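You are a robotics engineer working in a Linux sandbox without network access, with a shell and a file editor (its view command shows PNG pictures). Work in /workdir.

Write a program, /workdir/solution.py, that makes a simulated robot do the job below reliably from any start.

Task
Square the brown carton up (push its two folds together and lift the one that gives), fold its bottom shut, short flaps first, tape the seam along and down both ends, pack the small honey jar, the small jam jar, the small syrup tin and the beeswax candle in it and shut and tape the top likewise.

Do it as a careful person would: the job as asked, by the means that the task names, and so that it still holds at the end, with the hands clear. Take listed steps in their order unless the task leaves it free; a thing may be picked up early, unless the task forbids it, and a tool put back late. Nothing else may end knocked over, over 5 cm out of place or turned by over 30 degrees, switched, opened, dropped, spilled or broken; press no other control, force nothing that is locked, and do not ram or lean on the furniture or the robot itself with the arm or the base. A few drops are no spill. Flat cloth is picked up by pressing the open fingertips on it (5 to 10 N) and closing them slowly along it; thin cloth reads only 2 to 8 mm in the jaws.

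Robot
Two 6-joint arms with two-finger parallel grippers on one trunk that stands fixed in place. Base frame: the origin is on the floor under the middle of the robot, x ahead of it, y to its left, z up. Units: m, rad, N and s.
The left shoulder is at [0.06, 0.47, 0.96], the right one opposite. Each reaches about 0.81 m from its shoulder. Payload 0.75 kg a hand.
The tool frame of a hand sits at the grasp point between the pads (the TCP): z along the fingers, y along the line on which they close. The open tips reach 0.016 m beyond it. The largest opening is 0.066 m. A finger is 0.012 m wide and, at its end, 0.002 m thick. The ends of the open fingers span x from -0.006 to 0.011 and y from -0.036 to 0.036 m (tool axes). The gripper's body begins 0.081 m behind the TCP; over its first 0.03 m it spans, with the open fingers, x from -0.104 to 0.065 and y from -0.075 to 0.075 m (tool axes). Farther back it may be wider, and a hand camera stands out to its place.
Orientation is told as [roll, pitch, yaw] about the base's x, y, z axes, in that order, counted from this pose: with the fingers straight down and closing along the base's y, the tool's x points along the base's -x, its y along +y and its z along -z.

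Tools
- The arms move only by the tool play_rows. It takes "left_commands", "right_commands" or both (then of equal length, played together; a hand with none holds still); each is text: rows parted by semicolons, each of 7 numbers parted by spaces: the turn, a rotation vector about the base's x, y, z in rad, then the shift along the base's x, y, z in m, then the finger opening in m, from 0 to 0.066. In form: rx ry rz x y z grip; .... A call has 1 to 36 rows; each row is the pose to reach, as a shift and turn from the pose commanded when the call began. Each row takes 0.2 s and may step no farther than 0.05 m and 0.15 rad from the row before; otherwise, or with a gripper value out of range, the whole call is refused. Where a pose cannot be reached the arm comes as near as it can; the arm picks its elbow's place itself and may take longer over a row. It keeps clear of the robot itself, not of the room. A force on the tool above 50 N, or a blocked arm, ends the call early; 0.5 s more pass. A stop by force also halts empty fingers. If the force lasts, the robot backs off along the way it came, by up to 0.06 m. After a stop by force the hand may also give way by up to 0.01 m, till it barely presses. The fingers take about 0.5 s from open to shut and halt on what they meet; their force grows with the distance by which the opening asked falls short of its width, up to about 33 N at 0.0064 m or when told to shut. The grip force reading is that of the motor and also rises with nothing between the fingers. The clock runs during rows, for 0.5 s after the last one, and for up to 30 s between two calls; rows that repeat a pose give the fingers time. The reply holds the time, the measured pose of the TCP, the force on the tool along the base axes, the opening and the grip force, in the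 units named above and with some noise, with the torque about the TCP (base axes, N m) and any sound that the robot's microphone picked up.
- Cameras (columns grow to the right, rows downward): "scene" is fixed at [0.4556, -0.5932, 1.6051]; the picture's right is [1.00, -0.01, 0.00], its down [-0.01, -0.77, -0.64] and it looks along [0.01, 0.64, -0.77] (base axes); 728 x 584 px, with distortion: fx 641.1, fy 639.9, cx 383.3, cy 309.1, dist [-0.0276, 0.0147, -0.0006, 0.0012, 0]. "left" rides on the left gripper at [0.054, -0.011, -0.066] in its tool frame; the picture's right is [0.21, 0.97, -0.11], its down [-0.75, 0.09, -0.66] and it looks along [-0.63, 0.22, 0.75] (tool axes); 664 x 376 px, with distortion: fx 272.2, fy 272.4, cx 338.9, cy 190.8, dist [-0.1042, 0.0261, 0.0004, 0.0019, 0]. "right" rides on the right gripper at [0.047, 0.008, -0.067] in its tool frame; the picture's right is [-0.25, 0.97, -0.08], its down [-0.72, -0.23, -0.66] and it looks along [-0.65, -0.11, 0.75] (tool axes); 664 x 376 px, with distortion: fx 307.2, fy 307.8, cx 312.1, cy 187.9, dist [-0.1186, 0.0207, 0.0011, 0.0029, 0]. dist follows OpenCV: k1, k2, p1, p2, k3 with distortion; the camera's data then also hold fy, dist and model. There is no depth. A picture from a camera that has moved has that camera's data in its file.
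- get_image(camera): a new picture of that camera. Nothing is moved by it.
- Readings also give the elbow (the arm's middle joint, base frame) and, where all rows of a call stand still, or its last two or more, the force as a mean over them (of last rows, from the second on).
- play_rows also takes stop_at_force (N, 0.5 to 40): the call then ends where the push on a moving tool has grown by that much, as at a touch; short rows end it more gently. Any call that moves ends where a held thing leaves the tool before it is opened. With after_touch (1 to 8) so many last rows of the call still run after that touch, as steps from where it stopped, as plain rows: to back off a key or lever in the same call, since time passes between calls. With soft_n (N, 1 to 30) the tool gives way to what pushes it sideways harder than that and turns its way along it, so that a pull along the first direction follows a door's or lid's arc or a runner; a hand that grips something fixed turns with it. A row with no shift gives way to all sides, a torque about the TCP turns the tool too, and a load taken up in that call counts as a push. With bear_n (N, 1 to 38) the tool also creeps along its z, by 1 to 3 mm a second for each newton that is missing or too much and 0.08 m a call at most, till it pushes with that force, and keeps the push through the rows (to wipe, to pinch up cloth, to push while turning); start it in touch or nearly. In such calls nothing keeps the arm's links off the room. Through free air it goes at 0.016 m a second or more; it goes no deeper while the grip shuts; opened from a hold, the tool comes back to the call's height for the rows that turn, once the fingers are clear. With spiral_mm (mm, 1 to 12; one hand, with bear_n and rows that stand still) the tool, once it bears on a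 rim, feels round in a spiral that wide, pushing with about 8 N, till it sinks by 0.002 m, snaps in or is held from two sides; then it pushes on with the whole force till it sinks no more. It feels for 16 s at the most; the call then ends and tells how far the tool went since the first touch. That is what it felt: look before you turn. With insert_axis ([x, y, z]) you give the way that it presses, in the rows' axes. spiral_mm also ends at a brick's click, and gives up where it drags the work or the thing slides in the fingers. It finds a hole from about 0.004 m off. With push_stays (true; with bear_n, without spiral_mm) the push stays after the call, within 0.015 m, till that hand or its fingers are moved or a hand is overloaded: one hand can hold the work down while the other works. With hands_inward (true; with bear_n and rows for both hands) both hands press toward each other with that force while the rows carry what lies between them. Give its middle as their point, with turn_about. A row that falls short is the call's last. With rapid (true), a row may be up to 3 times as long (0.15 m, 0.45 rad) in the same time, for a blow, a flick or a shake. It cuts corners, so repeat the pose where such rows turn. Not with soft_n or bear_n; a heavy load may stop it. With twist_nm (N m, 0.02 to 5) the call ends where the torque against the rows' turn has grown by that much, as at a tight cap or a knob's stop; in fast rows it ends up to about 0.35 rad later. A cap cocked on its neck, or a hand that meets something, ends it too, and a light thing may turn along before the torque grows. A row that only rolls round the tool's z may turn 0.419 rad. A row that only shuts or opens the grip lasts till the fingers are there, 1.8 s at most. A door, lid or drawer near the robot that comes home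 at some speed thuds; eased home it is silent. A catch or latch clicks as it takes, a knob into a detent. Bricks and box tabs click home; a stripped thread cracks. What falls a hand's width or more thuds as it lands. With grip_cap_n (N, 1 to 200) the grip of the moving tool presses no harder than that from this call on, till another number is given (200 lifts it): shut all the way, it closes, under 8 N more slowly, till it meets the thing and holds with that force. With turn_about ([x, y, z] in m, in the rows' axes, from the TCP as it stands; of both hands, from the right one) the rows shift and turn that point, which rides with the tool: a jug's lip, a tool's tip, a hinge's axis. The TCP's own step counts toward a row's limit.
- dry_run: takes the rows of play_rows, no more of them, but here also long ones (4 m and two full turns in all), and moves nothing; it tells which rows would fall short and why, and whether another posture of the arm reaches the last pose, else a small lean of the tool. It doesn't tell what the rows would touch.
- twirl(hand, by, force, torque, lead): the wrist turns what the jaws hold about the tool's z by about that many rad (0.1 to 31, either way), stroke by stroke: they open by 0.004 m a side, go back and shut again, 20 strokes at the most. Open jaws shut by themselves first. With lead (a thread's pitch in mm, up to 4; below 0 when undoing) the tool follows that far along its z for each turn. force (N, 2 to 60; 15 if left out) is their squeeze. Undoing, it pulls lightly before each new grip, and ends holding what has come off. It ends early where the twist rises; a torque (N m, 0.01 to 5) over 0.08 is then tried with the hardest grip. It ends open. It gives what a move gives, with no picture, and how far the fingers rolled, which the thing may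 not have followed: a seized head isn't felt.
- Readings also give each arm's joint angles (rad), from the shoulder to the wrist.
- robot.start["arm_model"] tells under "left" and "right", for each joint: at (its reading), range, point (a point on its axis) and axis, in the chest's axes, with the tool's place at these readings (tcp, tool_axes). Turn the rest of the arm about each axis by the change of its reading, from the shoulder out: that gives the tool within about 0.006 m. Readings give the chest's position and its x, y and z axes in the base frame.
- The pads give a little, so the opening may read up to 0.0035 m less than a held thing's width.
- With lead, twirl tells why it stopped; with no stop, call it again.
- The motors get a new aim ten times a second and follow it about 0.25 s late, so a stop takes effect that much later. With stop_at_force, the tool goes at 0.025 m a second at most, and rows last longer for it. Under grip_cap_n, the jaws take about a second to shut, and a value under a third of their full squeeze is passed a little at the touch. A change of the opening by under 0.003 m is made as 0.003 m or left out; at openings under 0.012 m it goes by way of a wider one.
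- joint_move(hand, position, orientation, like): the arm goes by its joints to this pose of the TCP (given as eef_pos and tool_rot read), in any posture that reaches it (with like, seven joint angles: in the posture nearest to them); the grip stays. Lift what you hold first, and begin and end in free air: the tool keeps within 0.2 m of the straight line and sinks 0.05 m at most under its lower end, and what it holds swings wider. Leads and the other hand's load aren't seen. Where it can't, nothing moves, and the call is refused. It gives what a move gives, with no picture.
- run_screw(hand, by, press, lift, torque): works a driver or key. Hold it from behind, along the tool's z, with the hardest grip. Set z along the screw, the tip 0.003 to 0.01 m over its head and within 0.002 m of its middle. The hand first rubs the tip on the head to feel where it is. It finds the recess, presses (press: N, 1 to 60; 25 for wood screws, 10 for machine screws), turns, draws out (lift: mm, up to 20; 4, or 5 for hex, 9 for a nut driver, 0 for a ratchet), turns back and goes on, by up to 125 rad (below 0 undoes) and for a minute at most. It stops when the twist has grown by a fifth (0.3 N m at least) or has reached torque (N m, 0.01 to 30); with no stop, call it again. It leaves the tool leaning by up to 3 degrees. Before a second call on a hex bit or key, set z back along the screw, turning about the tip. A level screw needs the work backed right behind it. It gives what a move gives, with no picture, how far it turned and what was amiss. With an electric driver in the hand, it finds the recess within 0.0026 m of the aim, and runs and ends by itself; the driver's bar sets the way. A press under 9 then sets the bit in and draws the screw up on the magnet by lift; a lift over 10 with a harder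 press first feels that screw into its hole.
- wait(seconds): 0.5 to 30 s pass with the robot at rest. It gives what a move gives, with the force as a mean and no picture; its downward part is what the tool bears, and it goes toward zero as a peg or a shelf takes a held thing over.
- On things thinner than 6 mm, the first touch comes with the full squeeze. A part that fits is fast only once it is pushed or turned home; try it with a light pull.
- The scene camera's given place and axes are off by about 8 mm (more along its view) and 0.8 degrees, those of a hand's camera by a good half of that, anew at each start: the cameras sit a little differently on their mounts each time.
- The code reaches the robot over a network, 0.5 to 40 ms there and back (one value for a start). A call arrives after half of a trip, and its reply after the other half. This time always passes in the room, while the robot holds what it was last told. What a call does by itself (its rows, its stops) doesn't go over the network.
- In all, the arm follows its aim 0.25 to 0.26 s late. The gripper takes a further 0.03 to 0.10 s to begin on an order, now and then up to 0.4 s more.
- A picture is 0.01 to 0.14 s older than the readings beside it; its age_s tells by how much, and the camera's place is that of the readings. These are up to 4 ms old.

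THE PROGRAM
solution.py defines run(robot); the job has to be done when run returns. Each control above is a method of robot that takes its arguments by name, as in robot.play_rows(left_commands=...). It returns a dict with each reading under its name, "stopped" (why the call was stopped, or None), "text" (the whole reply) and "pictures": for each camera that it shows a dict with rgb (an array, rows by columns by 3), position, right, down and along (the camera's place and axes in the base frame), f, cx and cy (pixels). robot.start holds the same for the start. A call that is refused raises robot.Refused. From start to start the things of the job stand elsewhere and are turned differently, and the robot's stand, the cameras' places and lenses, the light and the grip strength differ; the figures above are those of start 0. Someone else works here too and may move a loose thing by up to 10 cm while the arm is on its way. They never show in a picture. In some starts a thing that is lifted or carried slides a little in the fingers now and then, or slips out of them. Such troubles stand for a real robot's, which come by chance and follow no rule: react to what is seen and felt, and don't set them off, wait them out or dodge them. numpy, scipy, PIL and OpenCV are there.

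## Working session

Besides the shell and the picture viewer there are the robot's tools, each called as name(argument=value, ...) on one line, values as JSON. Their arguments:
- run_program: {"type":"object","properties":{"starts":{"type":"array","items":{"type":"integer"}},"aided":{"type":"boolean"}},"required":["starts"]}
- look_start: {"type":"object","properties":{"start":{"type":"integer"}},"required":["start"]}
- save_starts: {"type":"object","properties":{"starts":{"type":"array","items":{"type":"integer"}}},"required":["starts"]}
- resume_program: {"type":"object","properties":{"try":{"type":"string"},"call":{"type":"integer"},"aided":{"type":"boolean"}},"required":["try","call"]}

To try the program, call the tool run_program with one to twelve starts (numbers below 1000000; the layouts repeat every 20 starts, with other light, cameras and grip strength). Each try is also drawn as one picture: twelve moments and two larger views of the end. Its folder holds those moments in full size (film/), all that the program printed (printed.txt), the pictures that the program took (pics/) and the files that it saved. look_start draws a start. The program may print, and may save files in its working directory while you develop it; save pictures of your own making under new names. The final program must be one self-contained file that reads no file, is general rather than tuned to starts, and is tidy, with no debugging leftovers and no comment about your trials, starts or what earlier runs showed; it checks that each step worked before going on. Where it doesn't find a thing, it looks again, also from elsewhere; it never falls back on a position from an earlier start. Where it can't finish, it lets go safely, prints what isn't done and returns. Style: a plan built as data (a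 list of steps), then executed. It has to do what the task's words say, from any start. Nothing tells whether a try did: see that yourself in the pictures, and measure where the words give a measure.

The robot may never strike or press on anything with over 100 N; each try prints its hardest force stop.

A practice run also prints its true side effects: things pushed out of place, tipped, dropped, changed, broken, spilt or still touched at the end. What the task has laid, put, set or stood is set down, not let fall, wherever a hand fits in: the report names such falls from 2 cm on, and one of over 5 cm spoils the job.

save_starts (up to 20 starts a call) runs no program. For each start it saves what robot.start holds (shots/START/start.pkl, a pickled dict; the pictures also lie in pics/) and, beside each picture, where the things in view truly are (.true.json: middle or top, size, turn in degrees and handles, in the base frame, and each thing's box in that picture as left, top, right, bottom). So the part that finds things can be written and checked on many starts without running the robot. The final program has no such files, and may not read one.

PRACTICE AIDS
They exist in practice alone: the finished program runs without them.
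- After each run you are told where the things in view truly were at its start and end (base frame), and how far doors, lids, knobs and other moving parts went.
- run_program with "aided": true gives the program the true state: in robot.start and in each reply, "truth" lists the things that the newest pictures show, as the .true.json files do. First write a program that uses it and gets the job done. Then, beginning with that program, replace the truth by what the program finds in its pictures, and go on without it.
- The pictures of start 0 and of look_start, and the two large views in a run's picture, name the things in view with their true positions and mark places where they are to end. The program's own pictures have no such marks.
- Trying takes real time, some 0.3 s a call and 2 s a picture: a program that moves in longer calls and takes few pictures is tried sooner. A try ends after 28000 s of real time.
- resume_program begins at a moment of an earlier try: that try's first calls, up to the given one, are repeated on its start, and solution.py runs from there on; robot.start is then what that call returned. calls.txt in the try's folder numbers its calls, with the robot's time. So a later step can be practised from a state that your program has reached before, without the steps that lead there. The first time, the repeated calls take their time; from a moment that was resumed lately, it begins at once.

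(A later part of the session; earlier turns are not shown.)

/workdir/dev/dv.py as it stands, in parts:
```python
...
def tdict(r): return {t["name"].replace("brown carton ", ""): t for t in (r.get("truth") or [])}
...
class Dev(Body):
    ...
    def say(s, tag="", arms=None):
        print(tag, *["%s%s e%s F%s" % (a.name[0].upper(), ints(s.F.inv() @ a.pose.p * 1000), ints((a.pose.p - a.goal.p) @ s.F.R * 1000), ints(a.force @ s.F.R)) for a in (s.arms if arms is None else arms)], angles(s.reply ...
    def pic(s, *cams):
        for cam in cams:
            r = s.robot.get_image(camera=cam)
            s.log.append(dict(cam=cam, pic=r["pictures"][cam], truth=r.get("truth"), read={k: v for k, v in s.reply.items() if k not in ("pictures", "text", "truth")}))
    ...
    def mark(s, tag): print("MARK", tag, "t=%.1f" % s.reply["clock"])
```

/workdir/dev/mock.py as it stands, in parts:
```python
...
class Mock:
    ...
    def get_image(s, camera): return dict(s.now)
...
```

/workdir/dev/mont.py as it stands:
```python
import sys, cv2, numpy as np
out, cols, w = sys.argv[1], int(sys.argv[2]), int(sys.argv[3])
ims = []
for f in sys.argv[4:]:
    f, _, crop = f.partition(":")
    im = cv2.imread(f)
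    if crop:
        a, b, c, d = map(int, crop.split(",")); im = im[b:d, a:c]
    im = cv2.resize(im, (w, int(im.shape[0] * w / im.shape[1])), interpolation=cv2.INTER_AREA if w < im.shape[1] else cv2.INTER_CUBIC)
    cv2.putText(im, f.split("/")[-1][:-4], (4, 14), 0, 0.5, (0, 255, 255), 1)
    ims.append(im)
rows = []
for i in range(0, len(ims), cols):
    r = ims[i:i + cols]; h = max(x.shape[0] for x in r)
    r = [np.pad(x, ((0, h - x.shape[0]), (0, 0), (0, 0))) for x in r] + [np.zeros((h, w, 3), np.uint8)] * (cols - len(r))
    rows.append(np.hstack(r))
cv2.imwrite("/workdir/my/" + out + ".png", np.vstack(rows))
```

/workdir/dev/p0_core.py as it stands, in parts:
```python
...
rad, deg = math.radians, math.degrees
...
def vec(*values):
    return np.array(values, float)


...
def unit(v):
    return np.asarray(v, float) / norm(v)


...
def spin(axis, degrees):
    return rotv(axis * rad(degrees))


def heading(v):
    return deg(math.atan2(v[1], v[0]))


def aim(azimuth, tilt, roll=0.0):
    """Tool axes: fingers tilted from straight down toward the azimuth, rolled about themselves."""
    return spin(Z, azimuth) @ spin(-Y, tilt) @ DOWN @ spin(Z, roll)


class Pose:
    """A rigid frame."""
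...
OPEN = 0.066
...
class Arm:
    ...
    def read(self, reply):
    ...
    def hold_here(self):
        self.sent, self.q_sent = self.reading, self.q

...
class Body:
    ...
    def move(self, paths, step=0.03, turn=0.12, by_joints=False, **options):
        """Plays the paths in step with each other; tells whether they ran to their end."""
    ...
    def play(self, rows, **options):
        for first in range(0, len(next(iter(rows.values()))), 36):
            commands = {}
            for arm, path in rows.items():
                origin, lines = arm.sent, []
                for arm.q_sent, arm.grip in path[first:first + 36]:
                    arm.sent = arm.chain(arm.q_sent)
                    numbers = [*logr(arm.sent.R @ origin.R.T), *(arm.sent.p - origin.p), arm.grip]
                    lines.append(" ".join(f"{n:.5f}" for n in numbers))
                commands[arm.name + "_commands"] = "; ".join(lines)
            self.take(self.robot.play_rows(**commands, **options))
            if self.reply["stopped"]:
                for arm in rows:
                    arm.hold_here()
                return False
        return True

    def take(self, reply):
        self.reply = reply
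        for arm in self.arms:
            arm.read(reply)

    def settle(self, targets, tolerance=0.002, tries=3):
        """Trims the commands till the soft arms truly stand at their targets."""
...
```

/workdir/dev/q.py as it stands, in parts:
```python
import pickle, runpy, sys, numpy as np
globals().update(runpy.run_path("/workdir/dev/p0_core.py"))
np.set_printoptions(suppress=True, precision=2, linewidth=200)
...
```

resume_program(try="012_start7", call=15, aided=true)

```text
start 7: the program ran to its end; ended at 61 s after 20 calls; force stops 1, the hardest at 50 N; side effects: none; picture: runs/022_start7/film.png
truly, at the start (base frame, m): brown carton middle [0.435, 0.008, 0.743], turned -102.0 degrees; small honey jar middle [0.351, 0.247, 0.775], turned -174.0 degrees; brown carton inside top [0.392, 0.017, 0.829], turned -102.0 degrees; small jam jar middle [0.483, 0.26, 0.772], turned 170.0 degrees; small syrup tin middle [0.303, -0.389, 0.776], turned 125.0 degrees; beeswax candle middle [0.565, -0.293, 0.77], turned 32.0 degrees; brown carton left bottom flap middle [0.354, 0.061, 0.75], turned to 0.0 degrees (shut 90.0, open 0.0); brown carton front bottom flap middle [0.343, 0.027, 0.743], turned to 0.0 degrees (shut 90.0, open 0.0); brown carton left wall middle [0.442, 0.042, 0.75], turned to 2.0 degrees (shut 90.0, open 0.0); brown carton back bottom flap middle [0.308, -0.139, 0.752], turned to 0.0 degrees (shut 90.0, open 0.0); brown carton right bottom flap middle [0.305, -0.174, 0.746], turned to -0.0 degrees (shut 90.0, open 0.0); brown carton back wall middle [0.4, -0.158, 0.752], turned to 178.0 degrees (shut 90.0, open 0.0); brown carton left top flap middle [0.53, 0.024, 0.75], turned to 0.0 degrees (shut 90.0,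 open 0.0); brown carton right wall middle [0.393, -0.193, 0.746], turned to 2.0 degrees (shut 90.0, open 0.0); brown carton front top flap middle [0.527, -0.011, 0.743], turned to 0.0 degrees (shut 90.0, open 0.0); brown carton back top flap middle [0.492, -0.178, 0.752], turned to 0.0 degrees (shut 90.0, open 0.0)
truly, at the end (base frame, m): small honey jar middle [0.38, 0.448, 0.775], turned -140.0 degrees; brown carton inside top [0.377, 0.063, 0.829], turned -93.0 degrees; small jam jar middle [0.501, 0.449, 0.772], turned -167.0 degrees; small syrup tin middle [0.303, -0.389, 0.776], turned 125.0 degrees; beeswax candle middle [0.663, -0.355, 0.77], turned 22.0 degrees; brown carton right top flap middle [0.503, -0.138, 0.784], turned to -0.0 degrees (shut 90.0, open 0.0); brown carton back top flap middle [0.509, -0.091, 0.828], turned to 0.1 degrees (shut 90.0, open 0.0); brown carton right wall middle [0.413, -0.134, 0.784], turned to 28.9 degrees (shut 90.0, open 0.0); brown carton back wall middle [0.415, -0.087, 0.829], turned to 151.1 degrees (shut 90.0, open 0.0); brown carton left wall middle [0.424, 0.108, 0.787], turned to 28.9 degrees (shut 90.0, open 0.0); brown carton left bottom flap middle [0.334, 0.112, 0.787], turned to 0.0 degrees (shut 90.0, open 0.0); brown carton right bottom flap middle [0.323, -0.13, 0.784], turned to -0.0 degrees (shut 90.0, open 0.0); brown carton back bottom flap middle [0.321, -0.083, 0.828], turned to 0.1 degrees (shut 90.0, open 0.0); brown carton left top flap middle [0.514, 0.104, 0.787], turned to 0.0 degrees (shut 90.0, open 0.0); brown carton front bottom flap middle [0.328, 0.066, 0.743], turned to 0.0 degrees (shut 90.0, open 0.0); carton leaflet middle [0.757, 0.004, 0.874], turned -78.0 degrees
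truly, parts that move: brown carton left bottom flap turns from 90 (shut) to 0 (open) degrees: 0 at the start, 0 to 0 on the way, 0 at the end; brown carton front bottom flap turns from 90 (shut) to 0 (open) degrees: 0 at the start, 0 to 0 on the way, 0 at the end; brown carton left wall turns from 90 (shut) to 0 (open) degrees: 2 at the start, 2 to 91.7 on the way, 28.9 at the end; brown carton back bottom flap turns from 90 (shut) to 0 (open) degrees: 0 at the start, 0 to 0.1 on the way, 0.1 at the end; brown carton right bottom flap turns from 90 (shut) to 0 (open) degrees: -0 at the start, -0 to -0 on the way, -0 at the end; brown carton back wall turns from 90 (shut) to 0 (open) degrees: 178 at the start, 70 to 178 on the way, 151.1 at the end; brown carton left top flap turns from 90 (shut) to 0 (open) degrees: 0 at the start, 0 to 0 on the way, 0 at the end; brown carton right wall turns from 90 (shut) to 0 (open) degrees: 2 at the start, 2 to 110 on the way, 28.9 at the end
resumed 012_start7 0.0004
dn L(0,133,5) e(-6,2,8) F(-14,7,13) R(-1,-285,15) e(-4,-3,7) F(-4,-2,4) lw=2
push L(5,141,5) e(-1,10,8) F(-10,12,14) R(8,-253,14) e(5,-17,4) F(-4,-23,11) lw=2
lift L(5,141,5) e(-1,10,8) F(-11,11,13) R(3,-253,30) e(-1,-22,-15) F(2,-19,-4) lw=2
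TEXT stopped in row 8 (right hand): the force on the tool passed its limit at 50 N (the readings are from after the stop); the commanded pose is now the me
a45 L(8,149,6) e(2,18,8) F(-1,2,2) R(14,-229,99) e(0,0,0) F(1,-2,4) lw=27
a90 L(8,153,5) e(2,21,8) F(-2,4,2) R(5,-79,186) e(5,1,22) F(-3,-7,17) lw=92
MARK sq t=48.9
off L(1,129,57) e(1,15,12) F(-10,1,6) R(0,-75,178) e(0,5,11) F(1,4,9) rw=108
up L(7,120,184) e(7,15,-6) F(10,1,-7) R(0,-106,189) e(0,1,-1) F(1,0,3) rw=110
turned L(3,121,186) e(3,16,-4) F(-2,1,-4) R(0,-107,188) e(0,0,-2) F(-1,-1,4) rw=46
MARK turned t=56.2
over L(2,93,173) e(2,17,13) F(-9,2,4) R(-2,-84,157) e(-2,-2,-3) F(-5,-5,4) rw=43
back L(-25,119,147) e(5,14,-3) F(9,-2,-8) R(25,-100,147) e(-3,0,-3) F(-6,-3,5) rw=39
down L(-35,125,140) e(6,14,14) F(3,-1,0) R(35,-99,123) e(-4,0,-3) F(-7,-3,4) rw=29
MARK down t=59.0
65 L(-81,176,128) e(5,13,2) F(7,0,-7) R(76,-103,121) e(-4,1,-5) F(-7,-3,4) rw=29
free rw=29
MARK free t=61.0
```

```bash
cd /workdir/dev; P=../runs/022_start7; ls $P/film | tr '\n' ' '; python3 mont.py a 3 420 $(ls $P/pics/*scene.png | head -3 | sed 's/$/:260,120,540,380/')  $(ls $P/film/* | tail -7 | head -3 | sed 's/$/:260,120,540,380/')
```

```text
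00_32s.png 01_37s.png 02_37s.png 03_43s.png 04_49s.png 05_49s.png 06_49s.png 07_52s.png 08_56s.png 09_61s.png 10_61s.png 11_61s.png 
```

View /workdir/my/a.png

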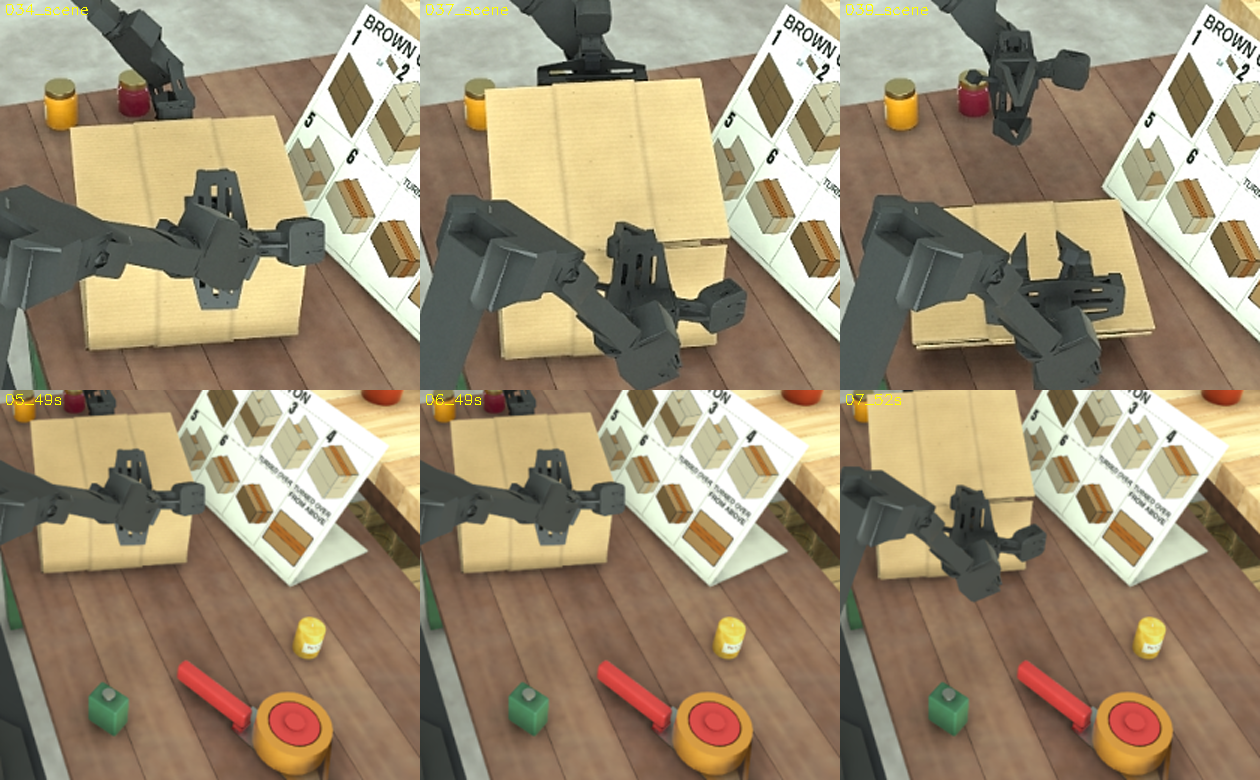

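```bash
cd /workdir/dev; python3 - <<'E'
s=open('p0_core.py').read()
s=s.replace("""                for arm in rows:
                    arm.hold_here()""","""                for arm in self.arms:
                    arm.hold_here()""")
open('p0_core.py','w').write(s)
E
cat > e9.py <<'E'
def lower(p, A, w=OPEN):
    """hand pose whose lower fingertip is at p"""
    return Pose(p, A) @ Pose((0, np.sign(A[2, 1]) * w / 2, 0))
def run(robot):
    b = Dev(robot); L, R = b.arms; F = b.F
    P = lambda x, y, z, A: F @ Pose((x, y, z), A)
    LO = lambda x, y, z, A: F @ lower((x, y, z), A)
    AL = aim(-90, 42, -90); AR = aim(90, 58, 90)
    b.move({L: [(P(0, 0.15, 0.10, AL), 0.0)], R: [(LO(0, -0.31, 0.10, AR), OPEN)]}, by_joints=True)
    tg = {L: P(0, 0.13, 0.014, AL), R: LO(0, -0.298, 0.014, AR)}
    b.move({a: [t] for a, t in tg.items()}); b.settle(tg)
    b.move({L: [L.goal + Z * -0.016], R: [R.goal + Z * -0.010]}); b.say("dn")
    b.move({R: [R.goal + F.R @ vec(0, 0.05, 0.002)]}, step=0.007); b.say("push")
    arc = lambda a, r, t=58: LO(0, -0.112 - r * math.cos(rad(a)), 0.002 + r * math.sin(rad(a)), aim(90, t, 90))
    for leg in ([(10, .14), (20, .138)], [(30, .135), (45, .13)], [(60, .124), (75, .115), (92, .102)]):
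        b.move({R: [arc(*a) for a in leg]}, step=0.015); b.say("a%d" % leg[-1][0], [R])
    b.mark("sq")
    HL = aim(-90, 90, -90); HR = aim(90, 90, 90)
    b.move({L: [P(0, 0.145, 0.06, AL), (P(0, 0.16, 0.108, HL), OPEN), P(0, 0.134, 0.108, HL)]}); b.say("left")
    b.move({R: [arc(90, .112, 70), arc(88, .112, 90), P(0, -0.116, 0.108, HR)]}); b.say("right"); b.pic("scene")
    def hands(z, turn=0, gap=0.222, shear=0):
        C = P(0, 0.009, z, spin(Y, turn))
        return {L: C @ Pose((0, gap / 2, 0.023 + shear), HL), R: C @ Pose((0, -gap / 2, 0.023 - shear), HR)}
    def go(*states, **k):
        H = [hands(*s) for s in states]; b.move({a: [h[a] for h in H] for a in b.arms}, **k)
    go((0.085,)); b.say("clamp")
    go((0.19,), *[(0.19, t) for t in range(10, 91, 10)]); b.say("turned"); b.pic("scene")
    go((0.13, 90)); b.say("down"); b.mark("down")
    go((0.13, 90, 0.245))
    for a in (15, 28):
        go(*[(0.13, 90, 0.243 * math.cos(rad(x)), 0.12 * math.sin(rad(x))) for x in (a / 2, a)]); b.say("over")
        go((0.13, 90, 0.25, 0.03), (0.13, 90, 0.31, 0.0)); b.say("free", [])
    b.pic("scene"); b.mark("free")
E
./mk p0_core.py dv.py e9.py; ./cn 012 34.0
```

```text
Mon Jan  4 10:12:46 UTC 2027
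15 34.0 s play_rows
mock ok, 29 s, min wrist 0.64
```

resume_program(try="012_start7", call=15, aided=true)

```text
start 7: the program ran to its end; ended at 63 s after 21 calls; force stops 3, the hardest at 54 N; side effects: gift carton left is still touched; picture: runs/023_start7/film.png
truly, at the start (base frame, m): brown carton middle [0.435, 0.008, 0.743], turned -102.0 degrees; small honey jar middle [0.351, 0.247, 0.775], turned -174.0 degrees; brown carton inside top [0.392, 0.017, 0.829], turned -102.0 degrees; small jam jar middle [0.483, 0.26, 0.772], turned 170.0 degrees; small syrup tin middle [0.303, -0.389, 0.776], turned 125.0 degrees; beeswax candle middle [0.565, -0.293, 0.77], turned 32.0 degrees; brown carton left bottom flap middle [0.354, 0.061, 0.75], turned to 0.0 degrees (shut 90.0, open 0.0); brown carton front bottom flap middle [0.343, 0.027, 0.743], turned to 0.0 degrees (shut 90.0, open 0.0); brown carton left wall middle [0.442, 0.042, 0.75], turned to 2.0 degrees (shut 90.0, open 0.0); brown carton back bottom flap middle [0.308, -0.139, 0.752], turned to 0.0 degrees (shut 90.0, open 0.0); brown carton right bottom flap middle [0.305, -0.174, 0.746], turned to -0.0 degrees (shut 90.0, open 0.0); brown carton back wall middle [0.4, -0.158, 0.752], turned to 178.0 degrees (shut 90.0, open 0.0); brown carton left top flap middle [0.53, 0.024, 0.75], turned to 0.0 degrees (shut 90.0, open 0.0); brown carton right wall middle [0.393, -0.193, 0.746], turned to 2.0 degrees (shut 90.0, open 0.0); brown carton front top flap middle [0.527, -0.011, 0.743], turned to 0.0 degrees (shut 90.0, open 0.0); brown carton back top flap middle [0.492, -0.178, 0.752], turned to 0.0 degrees (shut 90.0, open 0.0)
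truly, at the end (base frame, m): brown carton middle [0.409, 0.122, 0.877], turned -157.0 degrees; small honey jar middle [0.38, 0.448, 0.775], turned -140.0 degrees; small jam jar middle [0.501, 0.449, 0.772], turned -167.0 degrees; small syrup tin middle [0.303, -0.389, 0.776], turned 125.0 degrees; beeswax candle middle [0.663, -0.355, 0.77], turned 22.0 degrees; brown carton left wall middle [0.527, 0.082, 0.877], turned to 70.4 degrees (shut 90.0, open 0.0); brown carton back wall middle [0.42, -0.051, 0.877], turned to 109.6 degrees (shut 90.0, open 0.0); brown carton left top flap middle [0.527, 0.082, 0.787], turned to -0.0 degrees (shut 90.0, open 0.0); brown carton back top flap middle [0.42, -0.051, 0.784], turned to -0.0 degrees (shut 90.0, open 0.0); brown carton back bottom flap middle [0.42, -0.051, 0.971], turned to 0.0 degrees (shut 90.0, open 0.0); brown carton left bottom flap middle [0.527, 0.082, 0.967], turned to 0.0 degrees (shut 90.0, open 0.0); brown carton front bottom flap middle [0.409, 0.122, 0.971], turned to 0.1 degrees (shut 90.0, open 0.0); brown carton right wall middle [0.302, -0.011, 0.877], turned to 70.4 degrees (shut 90.0, open 0.0); brown carton right top flap middle [0.302, -0.011, 0.787], turned to 0.1 degrees (shut 90.0, open 0.0); brown carton right bottom flap middle [0.302, -0.011, 0.967], turned to -0.0 degrees (shut 90.0, open 0.0); carton leaflet middle [0.757, 0.004, 0.874], turned -78.0 degrees
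truly, parts that move: brown carton left bottom flap turns from 90 (shut) to 0 (open) degrees: 0 at the start, 0 to 0 on the way, 0 at the end; brown carton front bottom flap turns from 90 (shut) to 0 (open) degrees: 0 at the start, 0 to 0.1 on the way, 0.1 at the end; brown carton left wall turns from 90 (shut) to 0 (open) degrees: 2 at the start, 2 to 111.7 on the way, 70.4 at the end; brown carton back bottom flap turns from 90 (shut) to 0 (open) degrees: 0 at the start, 0 to 0 on the way, 0 at the end; brown carton right bottom flap turns from 90 (shut) to 0 (open) degrees: -0 at the start, -0 to -0 on the way, -0 at the end; brown carton back wall turns from 90 (shut) to 0 (open) degrees: 178 at the start, 68.1 to 178 on the way, 109.6 at the end; brown carton left top flap turns from 90 (shut) to 0 (open) degrees: 0 at the start, 0 to 0 on the way, -0 at the end; brown carton right wall turns from 90 (shut) to 0 (open) degrees: 2 at the start, 2 to 111.9 on the way, 70.4 at the end
resumed 012_start7 0.0004
dn L(-1,130,1) e(-6,2,6) F(-13,6,11) R(0,-280,32) e(-3,-3,8) F(-5,0,4) lw=2
push L(8,144,1) e(2,16,6) F(-10,16,16) R(9,-246,30) e(5,-19,4) F(-5,-29,15) lw=2
a20 R(3,-240,68) e(3,-16,-9) F(5,-18,-5) lw=14
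a45 R(16,-208,129) e(16,-22,7) F(-2,-36,18) lw=37
TEXT stopped in row 4 (right hand): the force on the tool passed its limit at 51 N (the readings are from after the stop); the commanded pose is now the me
a92 R(25,-184,158) e(0,0,0) F(1,0,4) lw=48
MARK sq t=45.3
left L(2,138,112) e(2,4,4) F(-9,2,6) R(26,-186,157) e(2,-2,-1) F(1,-1,2) lw=68
TEXT stopped in row 8 (right hand): the force on the tool passed its limit at 54 N (the readings are from after the stop); the commanded pose is now the me
right L(6,141,114) e(0,0,0) F(0,2,-1) R(16,-118,188) e(0,0,0) F(1,-3,3) lw=105
TEXT stopped in row 3 (right hand): the force on the tool passed its limit at 51 N (the readings are from after the stop); the commanded pose is now the me
clamp L(8,139,118) e(0,0,0) F(4,0,-1) R(16,-106,192) e(0,0,0) F(1,-1,4) lw=110
turned L(24,124,190) e(1,4,0) F(-9,2,2) R(21,-105,189) e(-2,-3,-1) F(-5,-5,4) lw=112
down L(24,123,136) e(1,3,6) F(-9,1,7) R(22,-105,130) e(-1,-3,0) F(-4,-5,4) rw=112 C(-43,61,135) y-160 t88
MARK down t=57.3
over L(52,129,132) e(-2,2,2) F(-11,2,5) R(-6,-111,124) e(3,-2,-6) F(4,3,-3) rw=98 C(-48,83,135) y-159 t90
free rw=74 C(-41,95,135) y-141 t90
over L(78,120,132) e(-1,4,2) F(-13,2,5) R(-34,-102,117) e(0,-3,-13) F(4,2,-9) rw=86 C(-12,99,135) y-173 t90
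free rw=70 C(-49,106,135) y-157 t90
MARK free t=62.8
```

```bash
cd /workdir/dev; python3 - <<'E'
s=open('e9.py').read()
a=s.index("    b.move({R: [R.goal + F.R @ vec(0, 0.05"); c=s.index("    def hands")
s=s[:a]+'''    b.move({R: [R.goal + F.R @ vec(0, 0.04, 0.002)]}, step=0.007); b.say("push")
    arc = lambda a, r, t=58: LO(0, -0.108 - r * math.cos(rad(a)), 0.002 + r * math.sin(rad(a)), aim(90, t, 90))
    for leg in ([(10, .152), (20, .154), (30, .156), (45, .156)], [(60, .155), (75, .154), (94, .152)]):
        b.move({R: [arc(*a) for a in leg]}, step=0.015); b.say("a%d" % leg[-1][0], [R])
    b.mark("sq")
    HL = aim(-90, 90, -90); HR = aim(90, 90, 90)
    b.move({L: [P(0, 0.155, 0.04, AL), (P(0, 0.215, 0.108, HL), OPEN)]}); b.say("left")
    b.move({R: [arc(105, .154), arc(113, .158), arc(121, .162)]}, step=0.012); b.say("over", [R])
    b.move({R: [R.goal + F.R @ vec(0, -0.015, 0.04), P(0, -0.23, 0.21, HR)]}); b.say("off", [])
    b.move({R: [P(0, -0.24, 0.108, HR), P(0, -0.13, 0.108, HR)]}); b.say("right"); b.pic("scene")
'''+s[c:]
a=s.index("    for a in (15, 28)"); c=s.index('    b.pic("scene"); b.mark("free")')
s=s[:a]+'    go((0.13, 90, 0.33)); b.say("free", [])\n'+s[c:]
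open('e9.py','w').write(s)
E
./mk p0_core.py dv.py e9.py; ./cn 012 34.0
```

```text
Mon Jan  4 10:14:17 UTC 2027
15 34.0 s play_rows
mock ok, 30 s, min wrist 0.53
```

resume_program(try="012_start7", call=15, aided=true)

```text
start 7: the program ran to its end; ended at 64 s after 19 calls; force stops 0; side effects: none; picture: runs/024_start7/film.png
truly, at the start (base frame, m): brown carton middle [0.435, 0.008, 0.743], turned -102.0 degrees; small honey jar middle [0.351, 0.247, 0.775], turned -174.0 degrees; brown carton inside top [0.392, 0.017, 0.829], turned -102.0 degrees; small jam jar middle [0.483, 0.26, 0.772], turned 170.0 degrees; small syrup tin middle [0.303, -0.389, 0.776], turned 125.0 degrees; beeswax candle middle [0.565, -0.293, 0.77], turned 32.0 degrees; brown carton left bottom flap middle [0.354, 0.061, 0.75], turned to 0.0 degrees (shut 90.0, open 0.0); brown carton front bottom flap middle [0.343, 0.027, 0.743], turned to 0.0 degrees (shut 90.0, open 0.0); brown carton left wall middle [0.442, 0.042, 0.75], turned to 2.0 degrees (shut 90.0, open 0.0); brown carton back bottom flap middle [0.308, -0.139, 0.752], turned to 0.0 degrees (shut 90.0, open 0.0); brown carton right bottom flap middle [0.305, -0.174, 0.746], turned to -0.0 degrees (shut 90.0, open 0.0); brown carton back wall middle [0.4, -0.158, 0.752], turned to 178.0 degrees (shut 90.0, open 0.0); brown carton left top flap middle [0.53, 0.024, 0.75], turned to 0.0 degrees (shut 90.0, open 0.0); brown carton right wall middle [0.393, -0.193, 0.746], turned to 2.0 degrees (shut 90.0, open 0.0); brown carton front top flap middle [0.527, -0.011, 0.743], turned to 0.0 degrees (shut 90.0, open 0.0); brown carton back top flap middle [0.492, -0.178, 0.752], turned to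 0.0 degrees (shut 90.0, open 0.0)
truly, at the end (base frame, m): brown carton middle [0.334, 0.065, 0.877], turned -102.0 degrees; small honey jar middle [0.38, 0.448, 0.775], turned -140.0 degrees; brown carton inside top [0.419, 0.046, 0.922], turned -102.0 degrees; small jam jar middle [0.501, 0.449, 0.772], turned -167.0 degrees; small syrup tin middle [0.303, -0.389, 0.776], turned 125.0 degrees; beeswax candle middle [0.663, -0.355, 0.77], turned 22.0 degrees; brown carton left wall middle [0.438, 0.144, 0.877], turned to 74.4 degrees (shut 90.0, open 0.0); brown carton right wall middle [0.385, -0.094, 0.877], turned to 74.4 degrees (shut 90.0, open 0.0); brown carton left top flap middle [0.438, 0.144, 0.787], turned to -0.0 degrees (shut 90.0, open 0.0); brown carton right top flap middle [0.384, -0.094, 0.787], turned to 0.0 degrees (shut 90.0, open 0.0); brown carton left bottom flap middle [0.438, 0.144, 0.967], turned to 0.0 degrees (shut 90.0, open 0.0); brown carton right bottom flap middle [0.384, -0.094, 0.967], turned to -0.0 degrees (shut 90.0, open 0.0); brown carton back wall middle [0.488, -0.016, 0.877], turned to 105.6 degrees (shut 90.0, open 0.0); brown carton back top flap middle [0.488, -0.016, 0.784], turned to 0.1 degrees (shut 90.0, open 0.0); brown carton back bottom flap middle [0.488, -0.016, 0.971], turned to 0.1 degrees (shut 90.0, open 0.0); brown carton front top flap middle [0.334, 0.065, 0.784], turned to 0.2 degrees (shut 90.0, open 0.0)
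truly, parts that move: brown carton left bottom flap turns from 90 (shut) to 0 (open) degrees: 0 at the start, 0 to 0 on the way, 0 at the end; brown carton front bottom flap turns from 90 (shut) to 0 (open) degrees: 0 at the start, 0 to 0 on the way, 0 at the end; brown carton left wall turns from 90 (shut) to 0 (open) degrees: 2 at the start, 2 to 121.6 on the way, 74.4 at the end; brown carton back bottom flap turns from 90 (shut) to 0 (open) degrees: 0 at the start, 0 to 0.1 on the way, 0.1 at the end; brown carton right bottom flap turns from 90 (shut) to 0 (open) degrees: -0 at the start, -0 to -0 on the way, -0 at the end; brown carton back wall turns from 90 (shut) to 0 (open) degrees: 178 at the start, 58.4 to 178 on the way, 105.6 at the end; brown carton left top flap turns from 90 (shut) to 0 (open) degrees: 0 at the start, 0 to 0 on the way, -0 at the end; brown carton right wall turns from 90 (shut) to 0 (open) degrees: 2 at the start, 2 to 121.6 on the way, 74.4 at the end
resumed 012_start7 0.0004
dn L(0,130,1) e(-6,2,7) F(-13,7,12) R(0,-280,32) e(-3,-3,7) F(-4,-1,5) lw=2
push L(6,140,1) e(0,12,7) F(-10,13,13) R(6,-251,31) e(2,-14,4) F(-6,-22,12) lw=2
a45 R(2,-211,137) e(2,-11,-3) F(-1,-13,1) lw=40
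a94 R(5,-84,199) e(5,-4,18) F(-3,-7,9) lw=90
MARK sq t=46.0
left L(-4,213,111) e(-4,-2,3) F(-9,-2,5) R(2,-82,199) e(2,-2,18) F(-2,-6,10) lw=91
over R(-2,-10,175) e(-2,-3,6) F(-5,-6,3) lw=122
off lw=49
right L(-3,214,111) e(-3,-1,3) F(-10,-1,5) R(-3,-134,114) e(-3,-4,6) F(-5,-5,5) lw=49
clamp L(8,142,110) e(8,22,2) F(-4,18,3) R(3,-112,110) e(3,-10,2) F(-5,-19,7) rw=48
turned L(28,137,192) e(5,17,2) F(-5,14,2) R(26,-110,189) e(3,-8,-1) F(-6,-17,3) rw=96
down L(28,137,132) e(5,17,2) F(-10,12,5) R(26,-111,129) e(3,-9,-1) F(-6,-15,4) lw=96 C(-108,7,138) y-105 t90
MARK down t=62.6
free lw=74 C(-110,35,135) y-102 t90
MARK free t=64.2
```

```bash
cd /workdir/dev; cat >> dv.py <<'E'
def standing(b):
    """frame of the standing carton from truth: origin at mid height, y along the long walls; u = direction of end walls"""
    T = tdict(b.reply)
    for cam in ("scene", "left", "right"):
        if all(k + " wall" in T for k in ("left", "right", "back")): break
        T.update(tdict(b.robot.get_image(camera=cam)))
    l, r, k = (np.array(T[n + " wall"]["centre"]) for n in ("left", "right", "back"))
    c = (l + r) / 2; ey = unit((l - r) * [1, 1, 0]); ey *= np.sign(ey[1]); u = unit((k - c) * [1, 1, 0]); u *= np.sign(u[0])
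    return Pose(c, np.column_stack([np.cross(ey, Z), ey, Z])), u
E
cat > e10.py <<'E'
def run(robot):
    b = Dev(robot); L, R = b.arms
    C, u = standing(b)
    H = Pose(C @ vec(0, -0.12, 0.0465), spin(Z, heading(u)))
    def tip(a, rho=0.06, off=0.008): return H @ Pose((0, rho * math.sin(rad(a)) - off * math.cos(rad(a)), rho * math.cos(rad(a)) + off * math.sin(rad(a))), aim(90, np.interp(a, [0, 120], [45, 0]), 180))
    b.move({R: [R.goal + Z * 0.1, (tip(-15), 0.0)], L: [L.goal]}, by_joints=True); b.mark("ready")
    lo = -15
    for top in (45, 90, 120, 150):
        b.move({R: [tip(a) for a in range(lo, top + 1, 15)]}, step=0.012); b.say("a%d" % top, [R])
        if top == 120: b.pic("scene", "right")
        b.move({R: [tip(a) for a in range(top, -1, -15)]}); b.say(" rel", []); lo = 0
    b.pic("scene")
E
./mk p0_core.py dv.py e10.py; ./cn 024 64.2
```

```text
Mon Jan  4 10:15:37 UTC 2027
33 64.2 s play_rows
mock ok, 26 s, min wrist 0.38
```

resume_program(try="024_start7", call=33, aided=true)

```text
start 7: the program ran to its end; ended at 90 s after 12 calls; force stops 0; side effects: none; picture: runs/025_start7/film.png
truly, at the start (base frame, m): brown carton middle [0.435, 0.008, 0.743], turned -102.0 degrees; small honey jar middle [0.351, 0.247, 0.775], turned -174.0 degrees; brown carton inside top [0.392, 0.017, 0.829], turned -102.0 degrees; small jam jar middle [0.483, 0.26, 0.772], turned 170.0 degrees; small syrup tin middle [0.303, -0.389, 0.776], turned 125.0 degrees; beeswax candle middle [0.565, -0.293, 0.77], turned 32.0 degrees; brown carton left bottom flap middle [0.354, 0.061, 0.75], turned to 0.0 degrees (shut 90.0, open 0.0); brown carton front bottom flap middle [0.343, 0.027, 0.743], turned to 0.0 degrees (shut 90.0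, open 0.0); brown carton left wall middle [0.442, 0.042, 0.75], turned to 2.0 degrees (shut 90.0, open 0.0); brown carton back bottom flap middle [0.308, -0.139, 0.752], turned to 0.0 degrees (shut 90.0, open 0.0); brown carton right bottom flap middle [0.305, -0.174, 0.746], turned to -0.0 degrees (shut 90.0, open 0.0); brown carton back wall middle [0.4, -0.158, 0.752], turned to 178.0 degrees (shut 90.0, open 0.0); brown carton left top flap middle [0.53, 0.024, 0.75], turned to 0.0 degrees (shut 90.0, open 0.0); brown carton right wall middle [0.393, -0.193, 0.746], turned to 2.0 degrees (shut 90.0, open 0.0); brown carton front top flap middle [0.527, -0.011, 0.743], turned to 0.0 degrees (shut 90.0, open 0.0); brown carton back top flap middle [0.492, -0.178, 0.752], turned to 0.0 degrees (shut 90.0, open 0.0)
truly, at the end (base frame, m): brown carton middle [0.389, 0.106, 0.877], turned -81.0 degrees; small honey jar middle [0.38, 0.448, 0.775], turned -140.0 degrees; brown carton inside top [0.475, 0.119, 0.922], turned -81.0 degrees; small jam jar middle [0.501, 0.449, 0.772], turned -167.0 degrees; small syrup tin middle [0.303, -0.389, 0.776], turned 125.0 degrees; beeswax candle middle [0.663, -0.355, 0.77], turned 22.0 degrees; brown carton left wall middle [0.448, 0.185, 0.877], turned to 52.3 degrees (shut 90.0, open 0.0); brown carton left top flap middle [0.448, 0.185, 0.787], turned to -0.0 degrees (shut 90.0, open 0.0); brown carton left bottom flap middle [0.448, 0.185, 0.967], turned to 0.0 degrees (shut 90.0, open 0.0); brown carton right bottom flap middle [0.483, -0.056, 0.967], turned to -0.9 degrees (shut 90.0, open 0.0); brown carton right wall middle [0.483, -0.055, 0.877], turned to 52.3 degrees (shut 90.0, open 0.0); brown carton front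 top flap middle [0.389, 0.106, 0.784], turned to 0.3 degrees (shut 90.0, open 0.0); brown carton front bottom flap middle [0.389, 0.106, 0.971], turned to 0.0 degrees (shut 90.0, open 0.0); brown carton back wall middle [0.542, 0.025, 0.877], turned to 127.7 degrees (shut 90.0, open 0.0); brown carton back top flap middle [0.542, 0.025, 0.784], turned to 0.1 degrees (shut 90.0, open 0.0); brown carton back bottom flap middle [0.542, 0.025, 0.971], turned to -0.4 degrees (shut 90.0, open 0.0)
truly, parts that move: brown carton left bottom flap turns from 90 (shut) to 0 (open) degrees: 0 at the start, 0 to 0 on the way, 0 at the end; brown carton front bottom flap turns from 90 (shut) to 0 (open) degrees: 0 at the start, 0 to 0 on the way, 0 at the end; brown carton left wall turns from 90 (shut) to 0 (open) degrees: 2 at the start, 2 to 121.6 on the way, 52.3 at the end; brown carton back bottom flap turns from 90 (shut) to 0 (open) degrees: 0 at the start, -0.4 to 0.1 on the way, -0.4 at the end; brown carton right bottom flap turns from 90 (shut) to 0 (open) degrees: -0 at the start, -0.9 to 3.7 on the way, -0.9 at the end; brown carton back wall turns from 90 (shut) to 0 (open) degrees: 178 at the start, 58.4 to 178 on the way, 127.7 at the end; brown carton left top flap turns from 90 (shut) to 0 (open) degrees: 0 at the start, 0 to 0 on the way, -0 at the end; brown carton right wall turns from 90 (shut) to 0 (open) degrees: 2 at the start, 2 to 121.6 on the way, 52.3 at the end
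resumed 024_start7 0.0002
MARK ready t=67.9
a45 R(-18,-78,231) e(-1,-5,1) F(-4,-9,-2) lw=70
 rel lw=70
a90 R(-11,-56,191) e(0,-6,1) F(-6,-12,-2) lw=58 rb=2
 rel lw=58
a120 R(-11,-58,165) e(1,-3,6) F(-8,-15,0) lw=53 rb=4
 rel lw=53 C(-66,85,135) y-82 t90
a150 R(-15,-68,160) e(3,4,25) F(4,9,20) lw=53 C(-67,78,140) y-81 t88
 rel lw=52 C(-65,87,135) y-81 t90
```

```bash
cd /workdir/dev; cat > e10.py <<'E'
def run(robot):
    b = Dev(robot); L, R = b.arms
    C, u = standing(b)
    def tip(arm, a, rho=0.06, off=0.006):
        s = arm.side
        return C @ Pose((0, s * (0.12 - rho * math.sin(rad(a)) + off * math.cos(rad(a))), 0.0465 + rho * math.cos(rad(a)) + off * math.sin(rad(a))), aim(-90 * s, np.interp(a, [0, 90, 120], [80, 35, 25]), 180))
    def go(A, **k): b.move({arm: [tip(arm, a) for a in A] for arm in b.arms}, **k)
    b.move({a: [a.goal @ Pose((0, 0, -0.03)), tip(a, -15)] for a in b.arms}); b.say("ready", []); b.mark("ready")
    lo = -15
    for top in (15, 45, 90, 120):
        go(range(lo, top + 1, 15), step=0.012); b.say("a%d" % top)
        if top >= 90: b.pic("scene")
        go(range(top, -16, -15)); b.say(" rel", []); lo = 0
    b.pic("scene")
E
./mk p0_core.py dv.py e10.py; ./cn 024 62.6
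```

```text
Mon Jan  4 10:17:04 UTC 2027
31 62.6 s play_rows
mock ok, 23 s, min wrist 0.45
```

resume_program(try="024_start7", call=31, aided=true)

```text
start 7: the program ran to its end; ended at 86 s after 12 calls; force stops 0; side effects: none; picture: runs/026_start7/film.png
truly, at the start (base frame, m): brown carton middle [0.435, 0.008, 0.743], turned -102.0 degrees; small honey jar middle [0.351, 0.247, 0.775], turned -174.0 degrees; brown carton inside top [0.392, 0.017, 0.829], turned -102.0 degrees; small jam jar middle [0.483, 0.26, 0.772], turned 170.0 degrees; small syrup tin middle [0.303, -0.389, 0.776], turned 125.0 degrees; beeswax candle middle [0.565, -0.293, 0.77], turned 32.0 degrees; brown carton left bottom flap middle [0.354, 0.061, 0.75], turned to 0.0 degrees (shut 90.0, open 0.0); brown carton front bottom flap middle [0.343, 0.027, 0.743], turned to 0.0 degrees (shut 90.0, open 0.0); brown carton left wall middle [0.442, 0.042, 0.75], turned to 2.0 degrees (shut 90.0, open 0.0); brown carton back bottom flap middle [0.308, -0.139, 0.752], turned to 0.0 degrees (shut 90.0, open 0.0); brown carton right bottom flap middle [0.305, -0.174, 0.746], turned to -0.0 degrees (shut 90.0, open 0.0); brown carton back wall middle [0.4, -0.158, 0.752], turned to 178.0 degrees (shut 90.0, open 0.0); brown carton left top flap middle [0.53, 0.024, 0.75], turned to 0.0 degrees (shut 90.0, open 0.0); brown carton right wall middle [0.393, -0.193, 0.746], turned to 2.0 degrees (shut 90.0, open 0.0); brown carton front top flap middle [0.527, -0.011, 0.743], turned to 0.0 degrees (shut 90.0, open 0.0); brown carton back top flap middle [0.492, -0.178, 0.752], turned to 0.0 degrees (shut 90.0, open 0.0)
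truly, at the end (base frame, m): brown carton middle [0.334, 0.001, 0.877], turned -38.0 degrees; small honey jar middle [0.38, 0.448, 0.775], turned -140.0 degrees; small jam jar middle [0.501, 0.449, 0.772], turned -167.0 degrees; small syrup tin middle [0.303, -0.389, 0.776], turned 125.0 degrees; beeswax candle middle [0.663, -0.355, 0.77], turned 22.0 degrees; brown carton front bottom flap middle [0.334, 0.0, 0.971], turned to -1.4 degrees (shut 90.0, open 0.0); brown carton back bottom flap middle [0.503, 0.043, 0.971], turned to -1.4 degrees (shut 90.0, open 0.0); brown carton right bottom flap middle [0.513, -0.053, 0.967], turned to 0.9 degrees (shut 90.0, open 0.0); brown carton left bottom flap middle [0.323, 0.097, 0.967], turned to 0.9 degrees (shut 90.0, open 0.0); brown carton back wall middle [0.502, 0.042, 0.877], turned to 129.1 degrees (shut 90.0, open 0.0); brown carton right wall middle [0.513, -0.054, 0.877], turned to 50.9 degrees (shut 90.0, open 0.0); brown carton left wall middle [0.323, 0.097, 0.877], turned to 50.9 degrees (shut 90.0, open 0.0); brown carton front top flap middle [0.334, 0.0, 0.784], turned to -1.2 degrees (shut 90.0, open 0.0); brown carton right top flap middle [0.513, -0.054, 0.787], turned to 0.0 degrees (shut 90.0, open 0.0); brown carton back top flap middle [0.502, 0.042, 0.784], turned to -0.1 degrees (shut 90.0, open 0.0); carton leaflet middle [0.757, 0.004, 0.874], turned -78.0 degrees
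truly, parts that move: brown carton left bottom flap turns from 90 (shut) to 0 (open) degrees: 0 at the start, 0 to 3.3 on the way, 0.9 at the end; brown carton front bottom flap turns from 90 (shut) to 0 (open) degrees: 0 at the start, -1.4 to 0 on the way, -1.4 at the end; brown carton left wall turns from 90 (shut) to 0 (open) degrees: 2 at the start, 2 to 121.6 on the way, 50.9 at the end; brown carton back bottom flap turns from 90 (shut) to 0 (open) degrees: 0 at the start, -8.5 to 0.1 on the way, -1.4 at the end; brown carton right bottom flap turns from 90 (shut) to 0 (open) degrees: -0 at the start, -0 to 2.8 on the way, 0.9 at the end; brown carton back wall turns from 90 (shut) to 0 (open) degrees: 178 at the start, 58.4 to 178 on the way, 129.1 at the end; brown carton left top flap turns from 90 (shut) to 0 (open) degrees: 0 at the start, 0 to 0 on the way, -0 at the end; brown carton right wall turns from 90 (shut) to 0 (open) degrees: 2 at the start, 2 to 121.6 on the way, 50.9 at the end
resumed 024_start7 0.0003
ready lw=74
MARK ready t=64.3
a15 L(-15,124,228) e(-1,2,-16) F(-1,1,-6) R(-28,-102,234) e(-1,-4,-11) F(0,-2,-5) lb=2 lw=69 rb=3
 rel lw=67
a45 L(-18,96,215) e(-3,3,-17) F(0,2,-3) R(-25,-75,232) e(-1,-5,0) F(-3,-7,0) lw=47 rb=2
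 rel lw=51
a90 L(-18,71,201) e(-1,-1,10) F(-5,5,9) R(-21,-50,207) e(3,-2,16) F(-3,-6,6) lb=2 lw=37 rb=3
 rel rw=51 C(-98,-25,135) y-38 t90
a120 L(-15,66,209) e(1,-11,49) F(-8,5,32) R(-21,-52,182) e(3,1,22) F(-4,-8,11) kb=-8 lb=3 rb=3 rw=34 C(-99,-20,135) y-28 t90
 rel rw=51 C(-97,-27,135) y-38 t90
```

```bash
cd /workdir/dev; cat > e11.py <<'E'
def lower(p, A, w=OPEN):
    return Pose(p, A) @ Pose((0, np.sign(A[2, 1]) * w / 2, 0))
def run(robot):
    b = Dev(robot); L, R = b.arms; F = b.F
    P = lambda x, y, z, A: F @ Pose((x, y, z), A)
    LO = lambda x, y, z, A: F @ lower((x, y, z), A)
    AL = aim(-90, 42, -90); HL = aim(-90, 90, -90); HR = aim(90, 90, 90)
    arc = lambda a, r, t=58: LO(0, -0.108 - r * math.cos(rad(a)), 0.002 + r * math.sin(rad(a)), aim(90, t, 90))
    b.move({L: [P(0, 0.155, 0.04, AL), (P(0, 0.27, 0.108, HL), OPEN)]})
    b.move({R: [arc(105, .154), arc(113, .158), arc(124, .162), arc(136, .162)]}, step=0.012); b.say("over", [R])
    b.move({R: [arc(a, .17) for a in (125, 110, 95, 80)]}, step=0.02); b.say("back", [R])
    b.move({R: [arc(65, .17), arc(50, .18), (P(0, -0.27, 0.11, HR), 0.0)], L: [P(0, 0.14, 0.095, HL)]}); b.say("off", [])
    b.move({R: [P(0, -0.24, 0.09, HR), P(0, -0.17, 0.10, HR), P(0, -0.115, 0.112, HR)]}, step=0.015); b.say("right")
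    b.move({R: [OPEN] * 2}); b.say("open", [])
    def hands(z, turn=0, gap=0.222, shear=0):
        C = P(0, 0.012, z, spin(Y, turn))
        return {L: C @ Pose((0, gap / 2, 0.01 + shear), HL), R: C @ Pose((0, -gap / 2, 0.025 - shear), HR)}
    def go(*states, **k):
        H = [hands(*s) for s in states]; b.move({a: [h[a] for h in H] for a in b.arms}, **k)
    go((0.085,)); b.say("clamp")
    go((0.19,), *[(0.19, t) for t in range(10, 91, 10)]); b.say("turned", [])
    go((0.13, 90)); b.say("down"); b.mark("down")
    go((0.13, 90, 0.29)); b.say("free", []); b.mark("free")
    go((0.235, 90, 0.29))
    for gap in (0.24, 0.22, 0.19):
        go((0.235, 90, gap), step=0.005); b.say("gap")
    b.pic("scene")
    go((0.235, 90, 0.29)); b.say("rel", [])
E
./mk p0_core.py dv.py e11.py; ./cn 024 46.0
```

```text
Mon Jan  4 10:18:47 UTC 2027
22 46.0 s play_rows
mock ok, 27 s, min wrist 0.44
```

resume_program(try="024_start7", call=22, aided=true)

```text
start 7: the program ran to its end; ended at 79 s after 16 calls; force stops 0; side effects: none; picture: runs/027_start7/film.png
truly, at the start (base frame, m): brown carton middle [0.435, 0.008, 0.743], turned -102.0 degrees; small honey jar middle [0.351, 0.247, 0.775], turned -174.0 degrees; brown carton inside top [0.392, 0.017, 0.829], turned -102.0 degrees; small jam jar middle [0.483, 0.26, 0.772], turned 170.0 degrees; small syrup tin middle [0.303, -0.389, 0.776], turned 125.0 degrees; beeswax candle middle [0.565, -0.293, 0.77], turned 32.0 degrees; brown carton left bottom flap middle [0.354, 0.061, 0.75], turned to 0.0 degrees (shut 90.0, open 0.0); brown carton front bottom flap middle [0.343, 0.027, 0.743], turned to 0.0 degrees (shut 90.0, open 0.0); brown carton left wall middle [0.442, 0.042,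 0.75], turned to 2.0 degrees (shut 90.0, open 0.0); brown carton back bottom flap middle [0.308, -0.139, 0.752], turned to 0.0 degrees (shut 90.0, open 0.0); brown carton right bottom flap middle [0.305, -0.174, 0.746], turned to -0.0 degrees (shut 90.0, open 0.0); brown carton back wall middle [0.4, -0.158, 0.752], turned to 178.0 degrees (shut 90.0, open 0.0); brown carton left top flap middle [0.53, 0.024, 0.75], turned to 0.0 degrees (shut 90.0, open 0.0); brown carton right wall middle [0.393, -0.193, 0.746], turned to 2.0 degrees (shut 90.0, open 0.0); brown carton front top flap middle [0.527, -0.011, 0.743], turned to 0.0 degrees (shut 90.0, open 0.0); brown carton back top flap middle [0.492, -0.178, 0.752], turned to 0.0 degrees (shut 90.0, open 0.0)
truly, at the end (base frame, m): brown carton middle [0.387, -0.087, 0.743], turned -94.0 degrees; small honey jar middle [0.38, 0.448, 0.775], turned -140.0 degrees; small jam jar middle [0.501, 0.449, 0.772], turned -167.0 degrees; small syrup tin middle [0.302, -0.398, 0.776], turned 126.0 degrees; beeswax candle middle [0.663, -0.355, 0.77], turned 22.0 degrees; brown carton back top flap middle [0.482, -0.082, 0.915], turned to 1.4 degrees (shut 90.0, open 0.0); brown carton back wall middle [0.388, -0.074, 0.916], turned to 85.8 degrees (shut 90.0, open 0.0); brown carton right top flap middle [0.468, -0.208, 0.829], turned to 0.9 degrees (shut 90.0, open 0.0); brown carton right wall middle [0.378, -0.202, 0.83], turned to 94.2 degrees (shut 90.0, open 0.0); brown carton back bottom flap middle [0.295, -0.067, 0.916], turned to 0.0 degrees (shut 90.0, open 0.0); brown carton right bottom flap middle [0.289, -0.195, 0.829], turned to 0.0 degrees (shut 90.0, open 0.0); brown carton front top flap middle [0.481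, -0.094, 0.743], turned to 0.2 degrees (shut 90.0, open 0.0); brown carton front bottom flap middle [0.294, -0.08, 0.743], turned to 0.4 degrees (shut 90.0, open 0.0); carton leaflet middle [0.757, 0.004, 0.874], turned -78.0 degrees; red tape gun middle [0.513, -0.49, 0.77], turned -52.0 degrees
truly, parts that move: brown carton left bottom flap turns from 90 (shut) to 0 (open) degrees: 0 at the start, 0 to 0 on the way, -0 at the end; brown carton front bottom flap turns from 90 (shut) to 0 (open) degrees: 0 at the start, 0 to 0.4 on the way, 0.4 at the end; brown carton left wall turns from 90 (shut) to 0 (open) degrees: 2 at the start, 2 to 135 on the way, 98.3 at the end; brown carton back bottom flap turns from 90 (shut) to 0 (open) degrees: 0 at the start, 0 to 0 on the way, 0 at the end; brown carton right bottom flap turns from 90 (shut) to 0 (open) degrees: -0 at the start, -0 to -0 on the way, 0 at the end; brown carton back wall turns from 90 (shut) to 0 (open) degrees: 178 at the start, 45 to 178 on the way, 85.8 at the end; brown carton left top flap turns from 90 (shut) to 0 (open) degrees: 0 at the start, 0 to 0 on the way, -0 at the end; brown carton right wall turns from 90 (shut) to 0 (open) degrees: 2 at the start, 2 to 135 on the way, 94.2 at the end
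resumed 024_start7 0.0003
over R(0,23,150) e(0,-3,7) F(-4,-8,6) lw=135
back R(0,-120,193) e(0,0,-4) F(5,7,-1) lw=107
off lw=135
right L(-1,141,101) e(-1,1,6) F(0,0,4) R(-1,-118,122) e(-1,-3,10) F(-3,-3,8) lw=135
open lw=135
clamp L(-3,124,100) e(-3,1,5) F(-4,0,4) R(8,-99,154) e(8,0,44) F(-5,-8,28) lw=135
turned lw=96
down L(7,124,133) e(-3,1,3) F(-10,1,4) R(22,-100,134) e(-3,-1,4) F(-5,-3,6) lw=134
MARK down t=72.0
free lw=135
MARK free t=72.9
gap L(10,132,220) e(0,0,-15) F(10,0,-5) R(23,-112,235) e(-2,-4,0) F(-6,-5,2) lw=98
gap L(9,123,220) e(-1,1,-15) F(4,1,-4) R(23,-101,236) e(-2,-3,1) F(-6,-6,2) lw=98
gap L(8,108,220) e(-2,1,-15) F(2,0,-4) R(23,-86,236) e(-2,-3,1) F(-6,-5,2) lw=98
rel rw=94 C(-28,-103,1) y-94 t0
```

```bash
cd /workdir/dev; sed -i 's/\[arc(a, .17) for a in (125, 110, 95, 80)\]}, step=0.02)/[arc(126, .175), arc(113, .186), arc(100, .197), arc(95, .215)]}, step=0.012)/; s/\[arc(65, .17), arc(50, .18), (P(0, -0.27, 0.11, HR), 0.0)\]/[(P(0, -0.24, 0.22, HR), 0.0), P(0, -0.26, 0.11, HR)]/' e11.py; ./mk p0_core.py dv.py e11.py; ./cn 024 46.0
```

```text
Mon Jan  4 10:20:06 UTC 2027
22 46.0 s play_rows
mock ok, 28 s, min wrist 0.44
```

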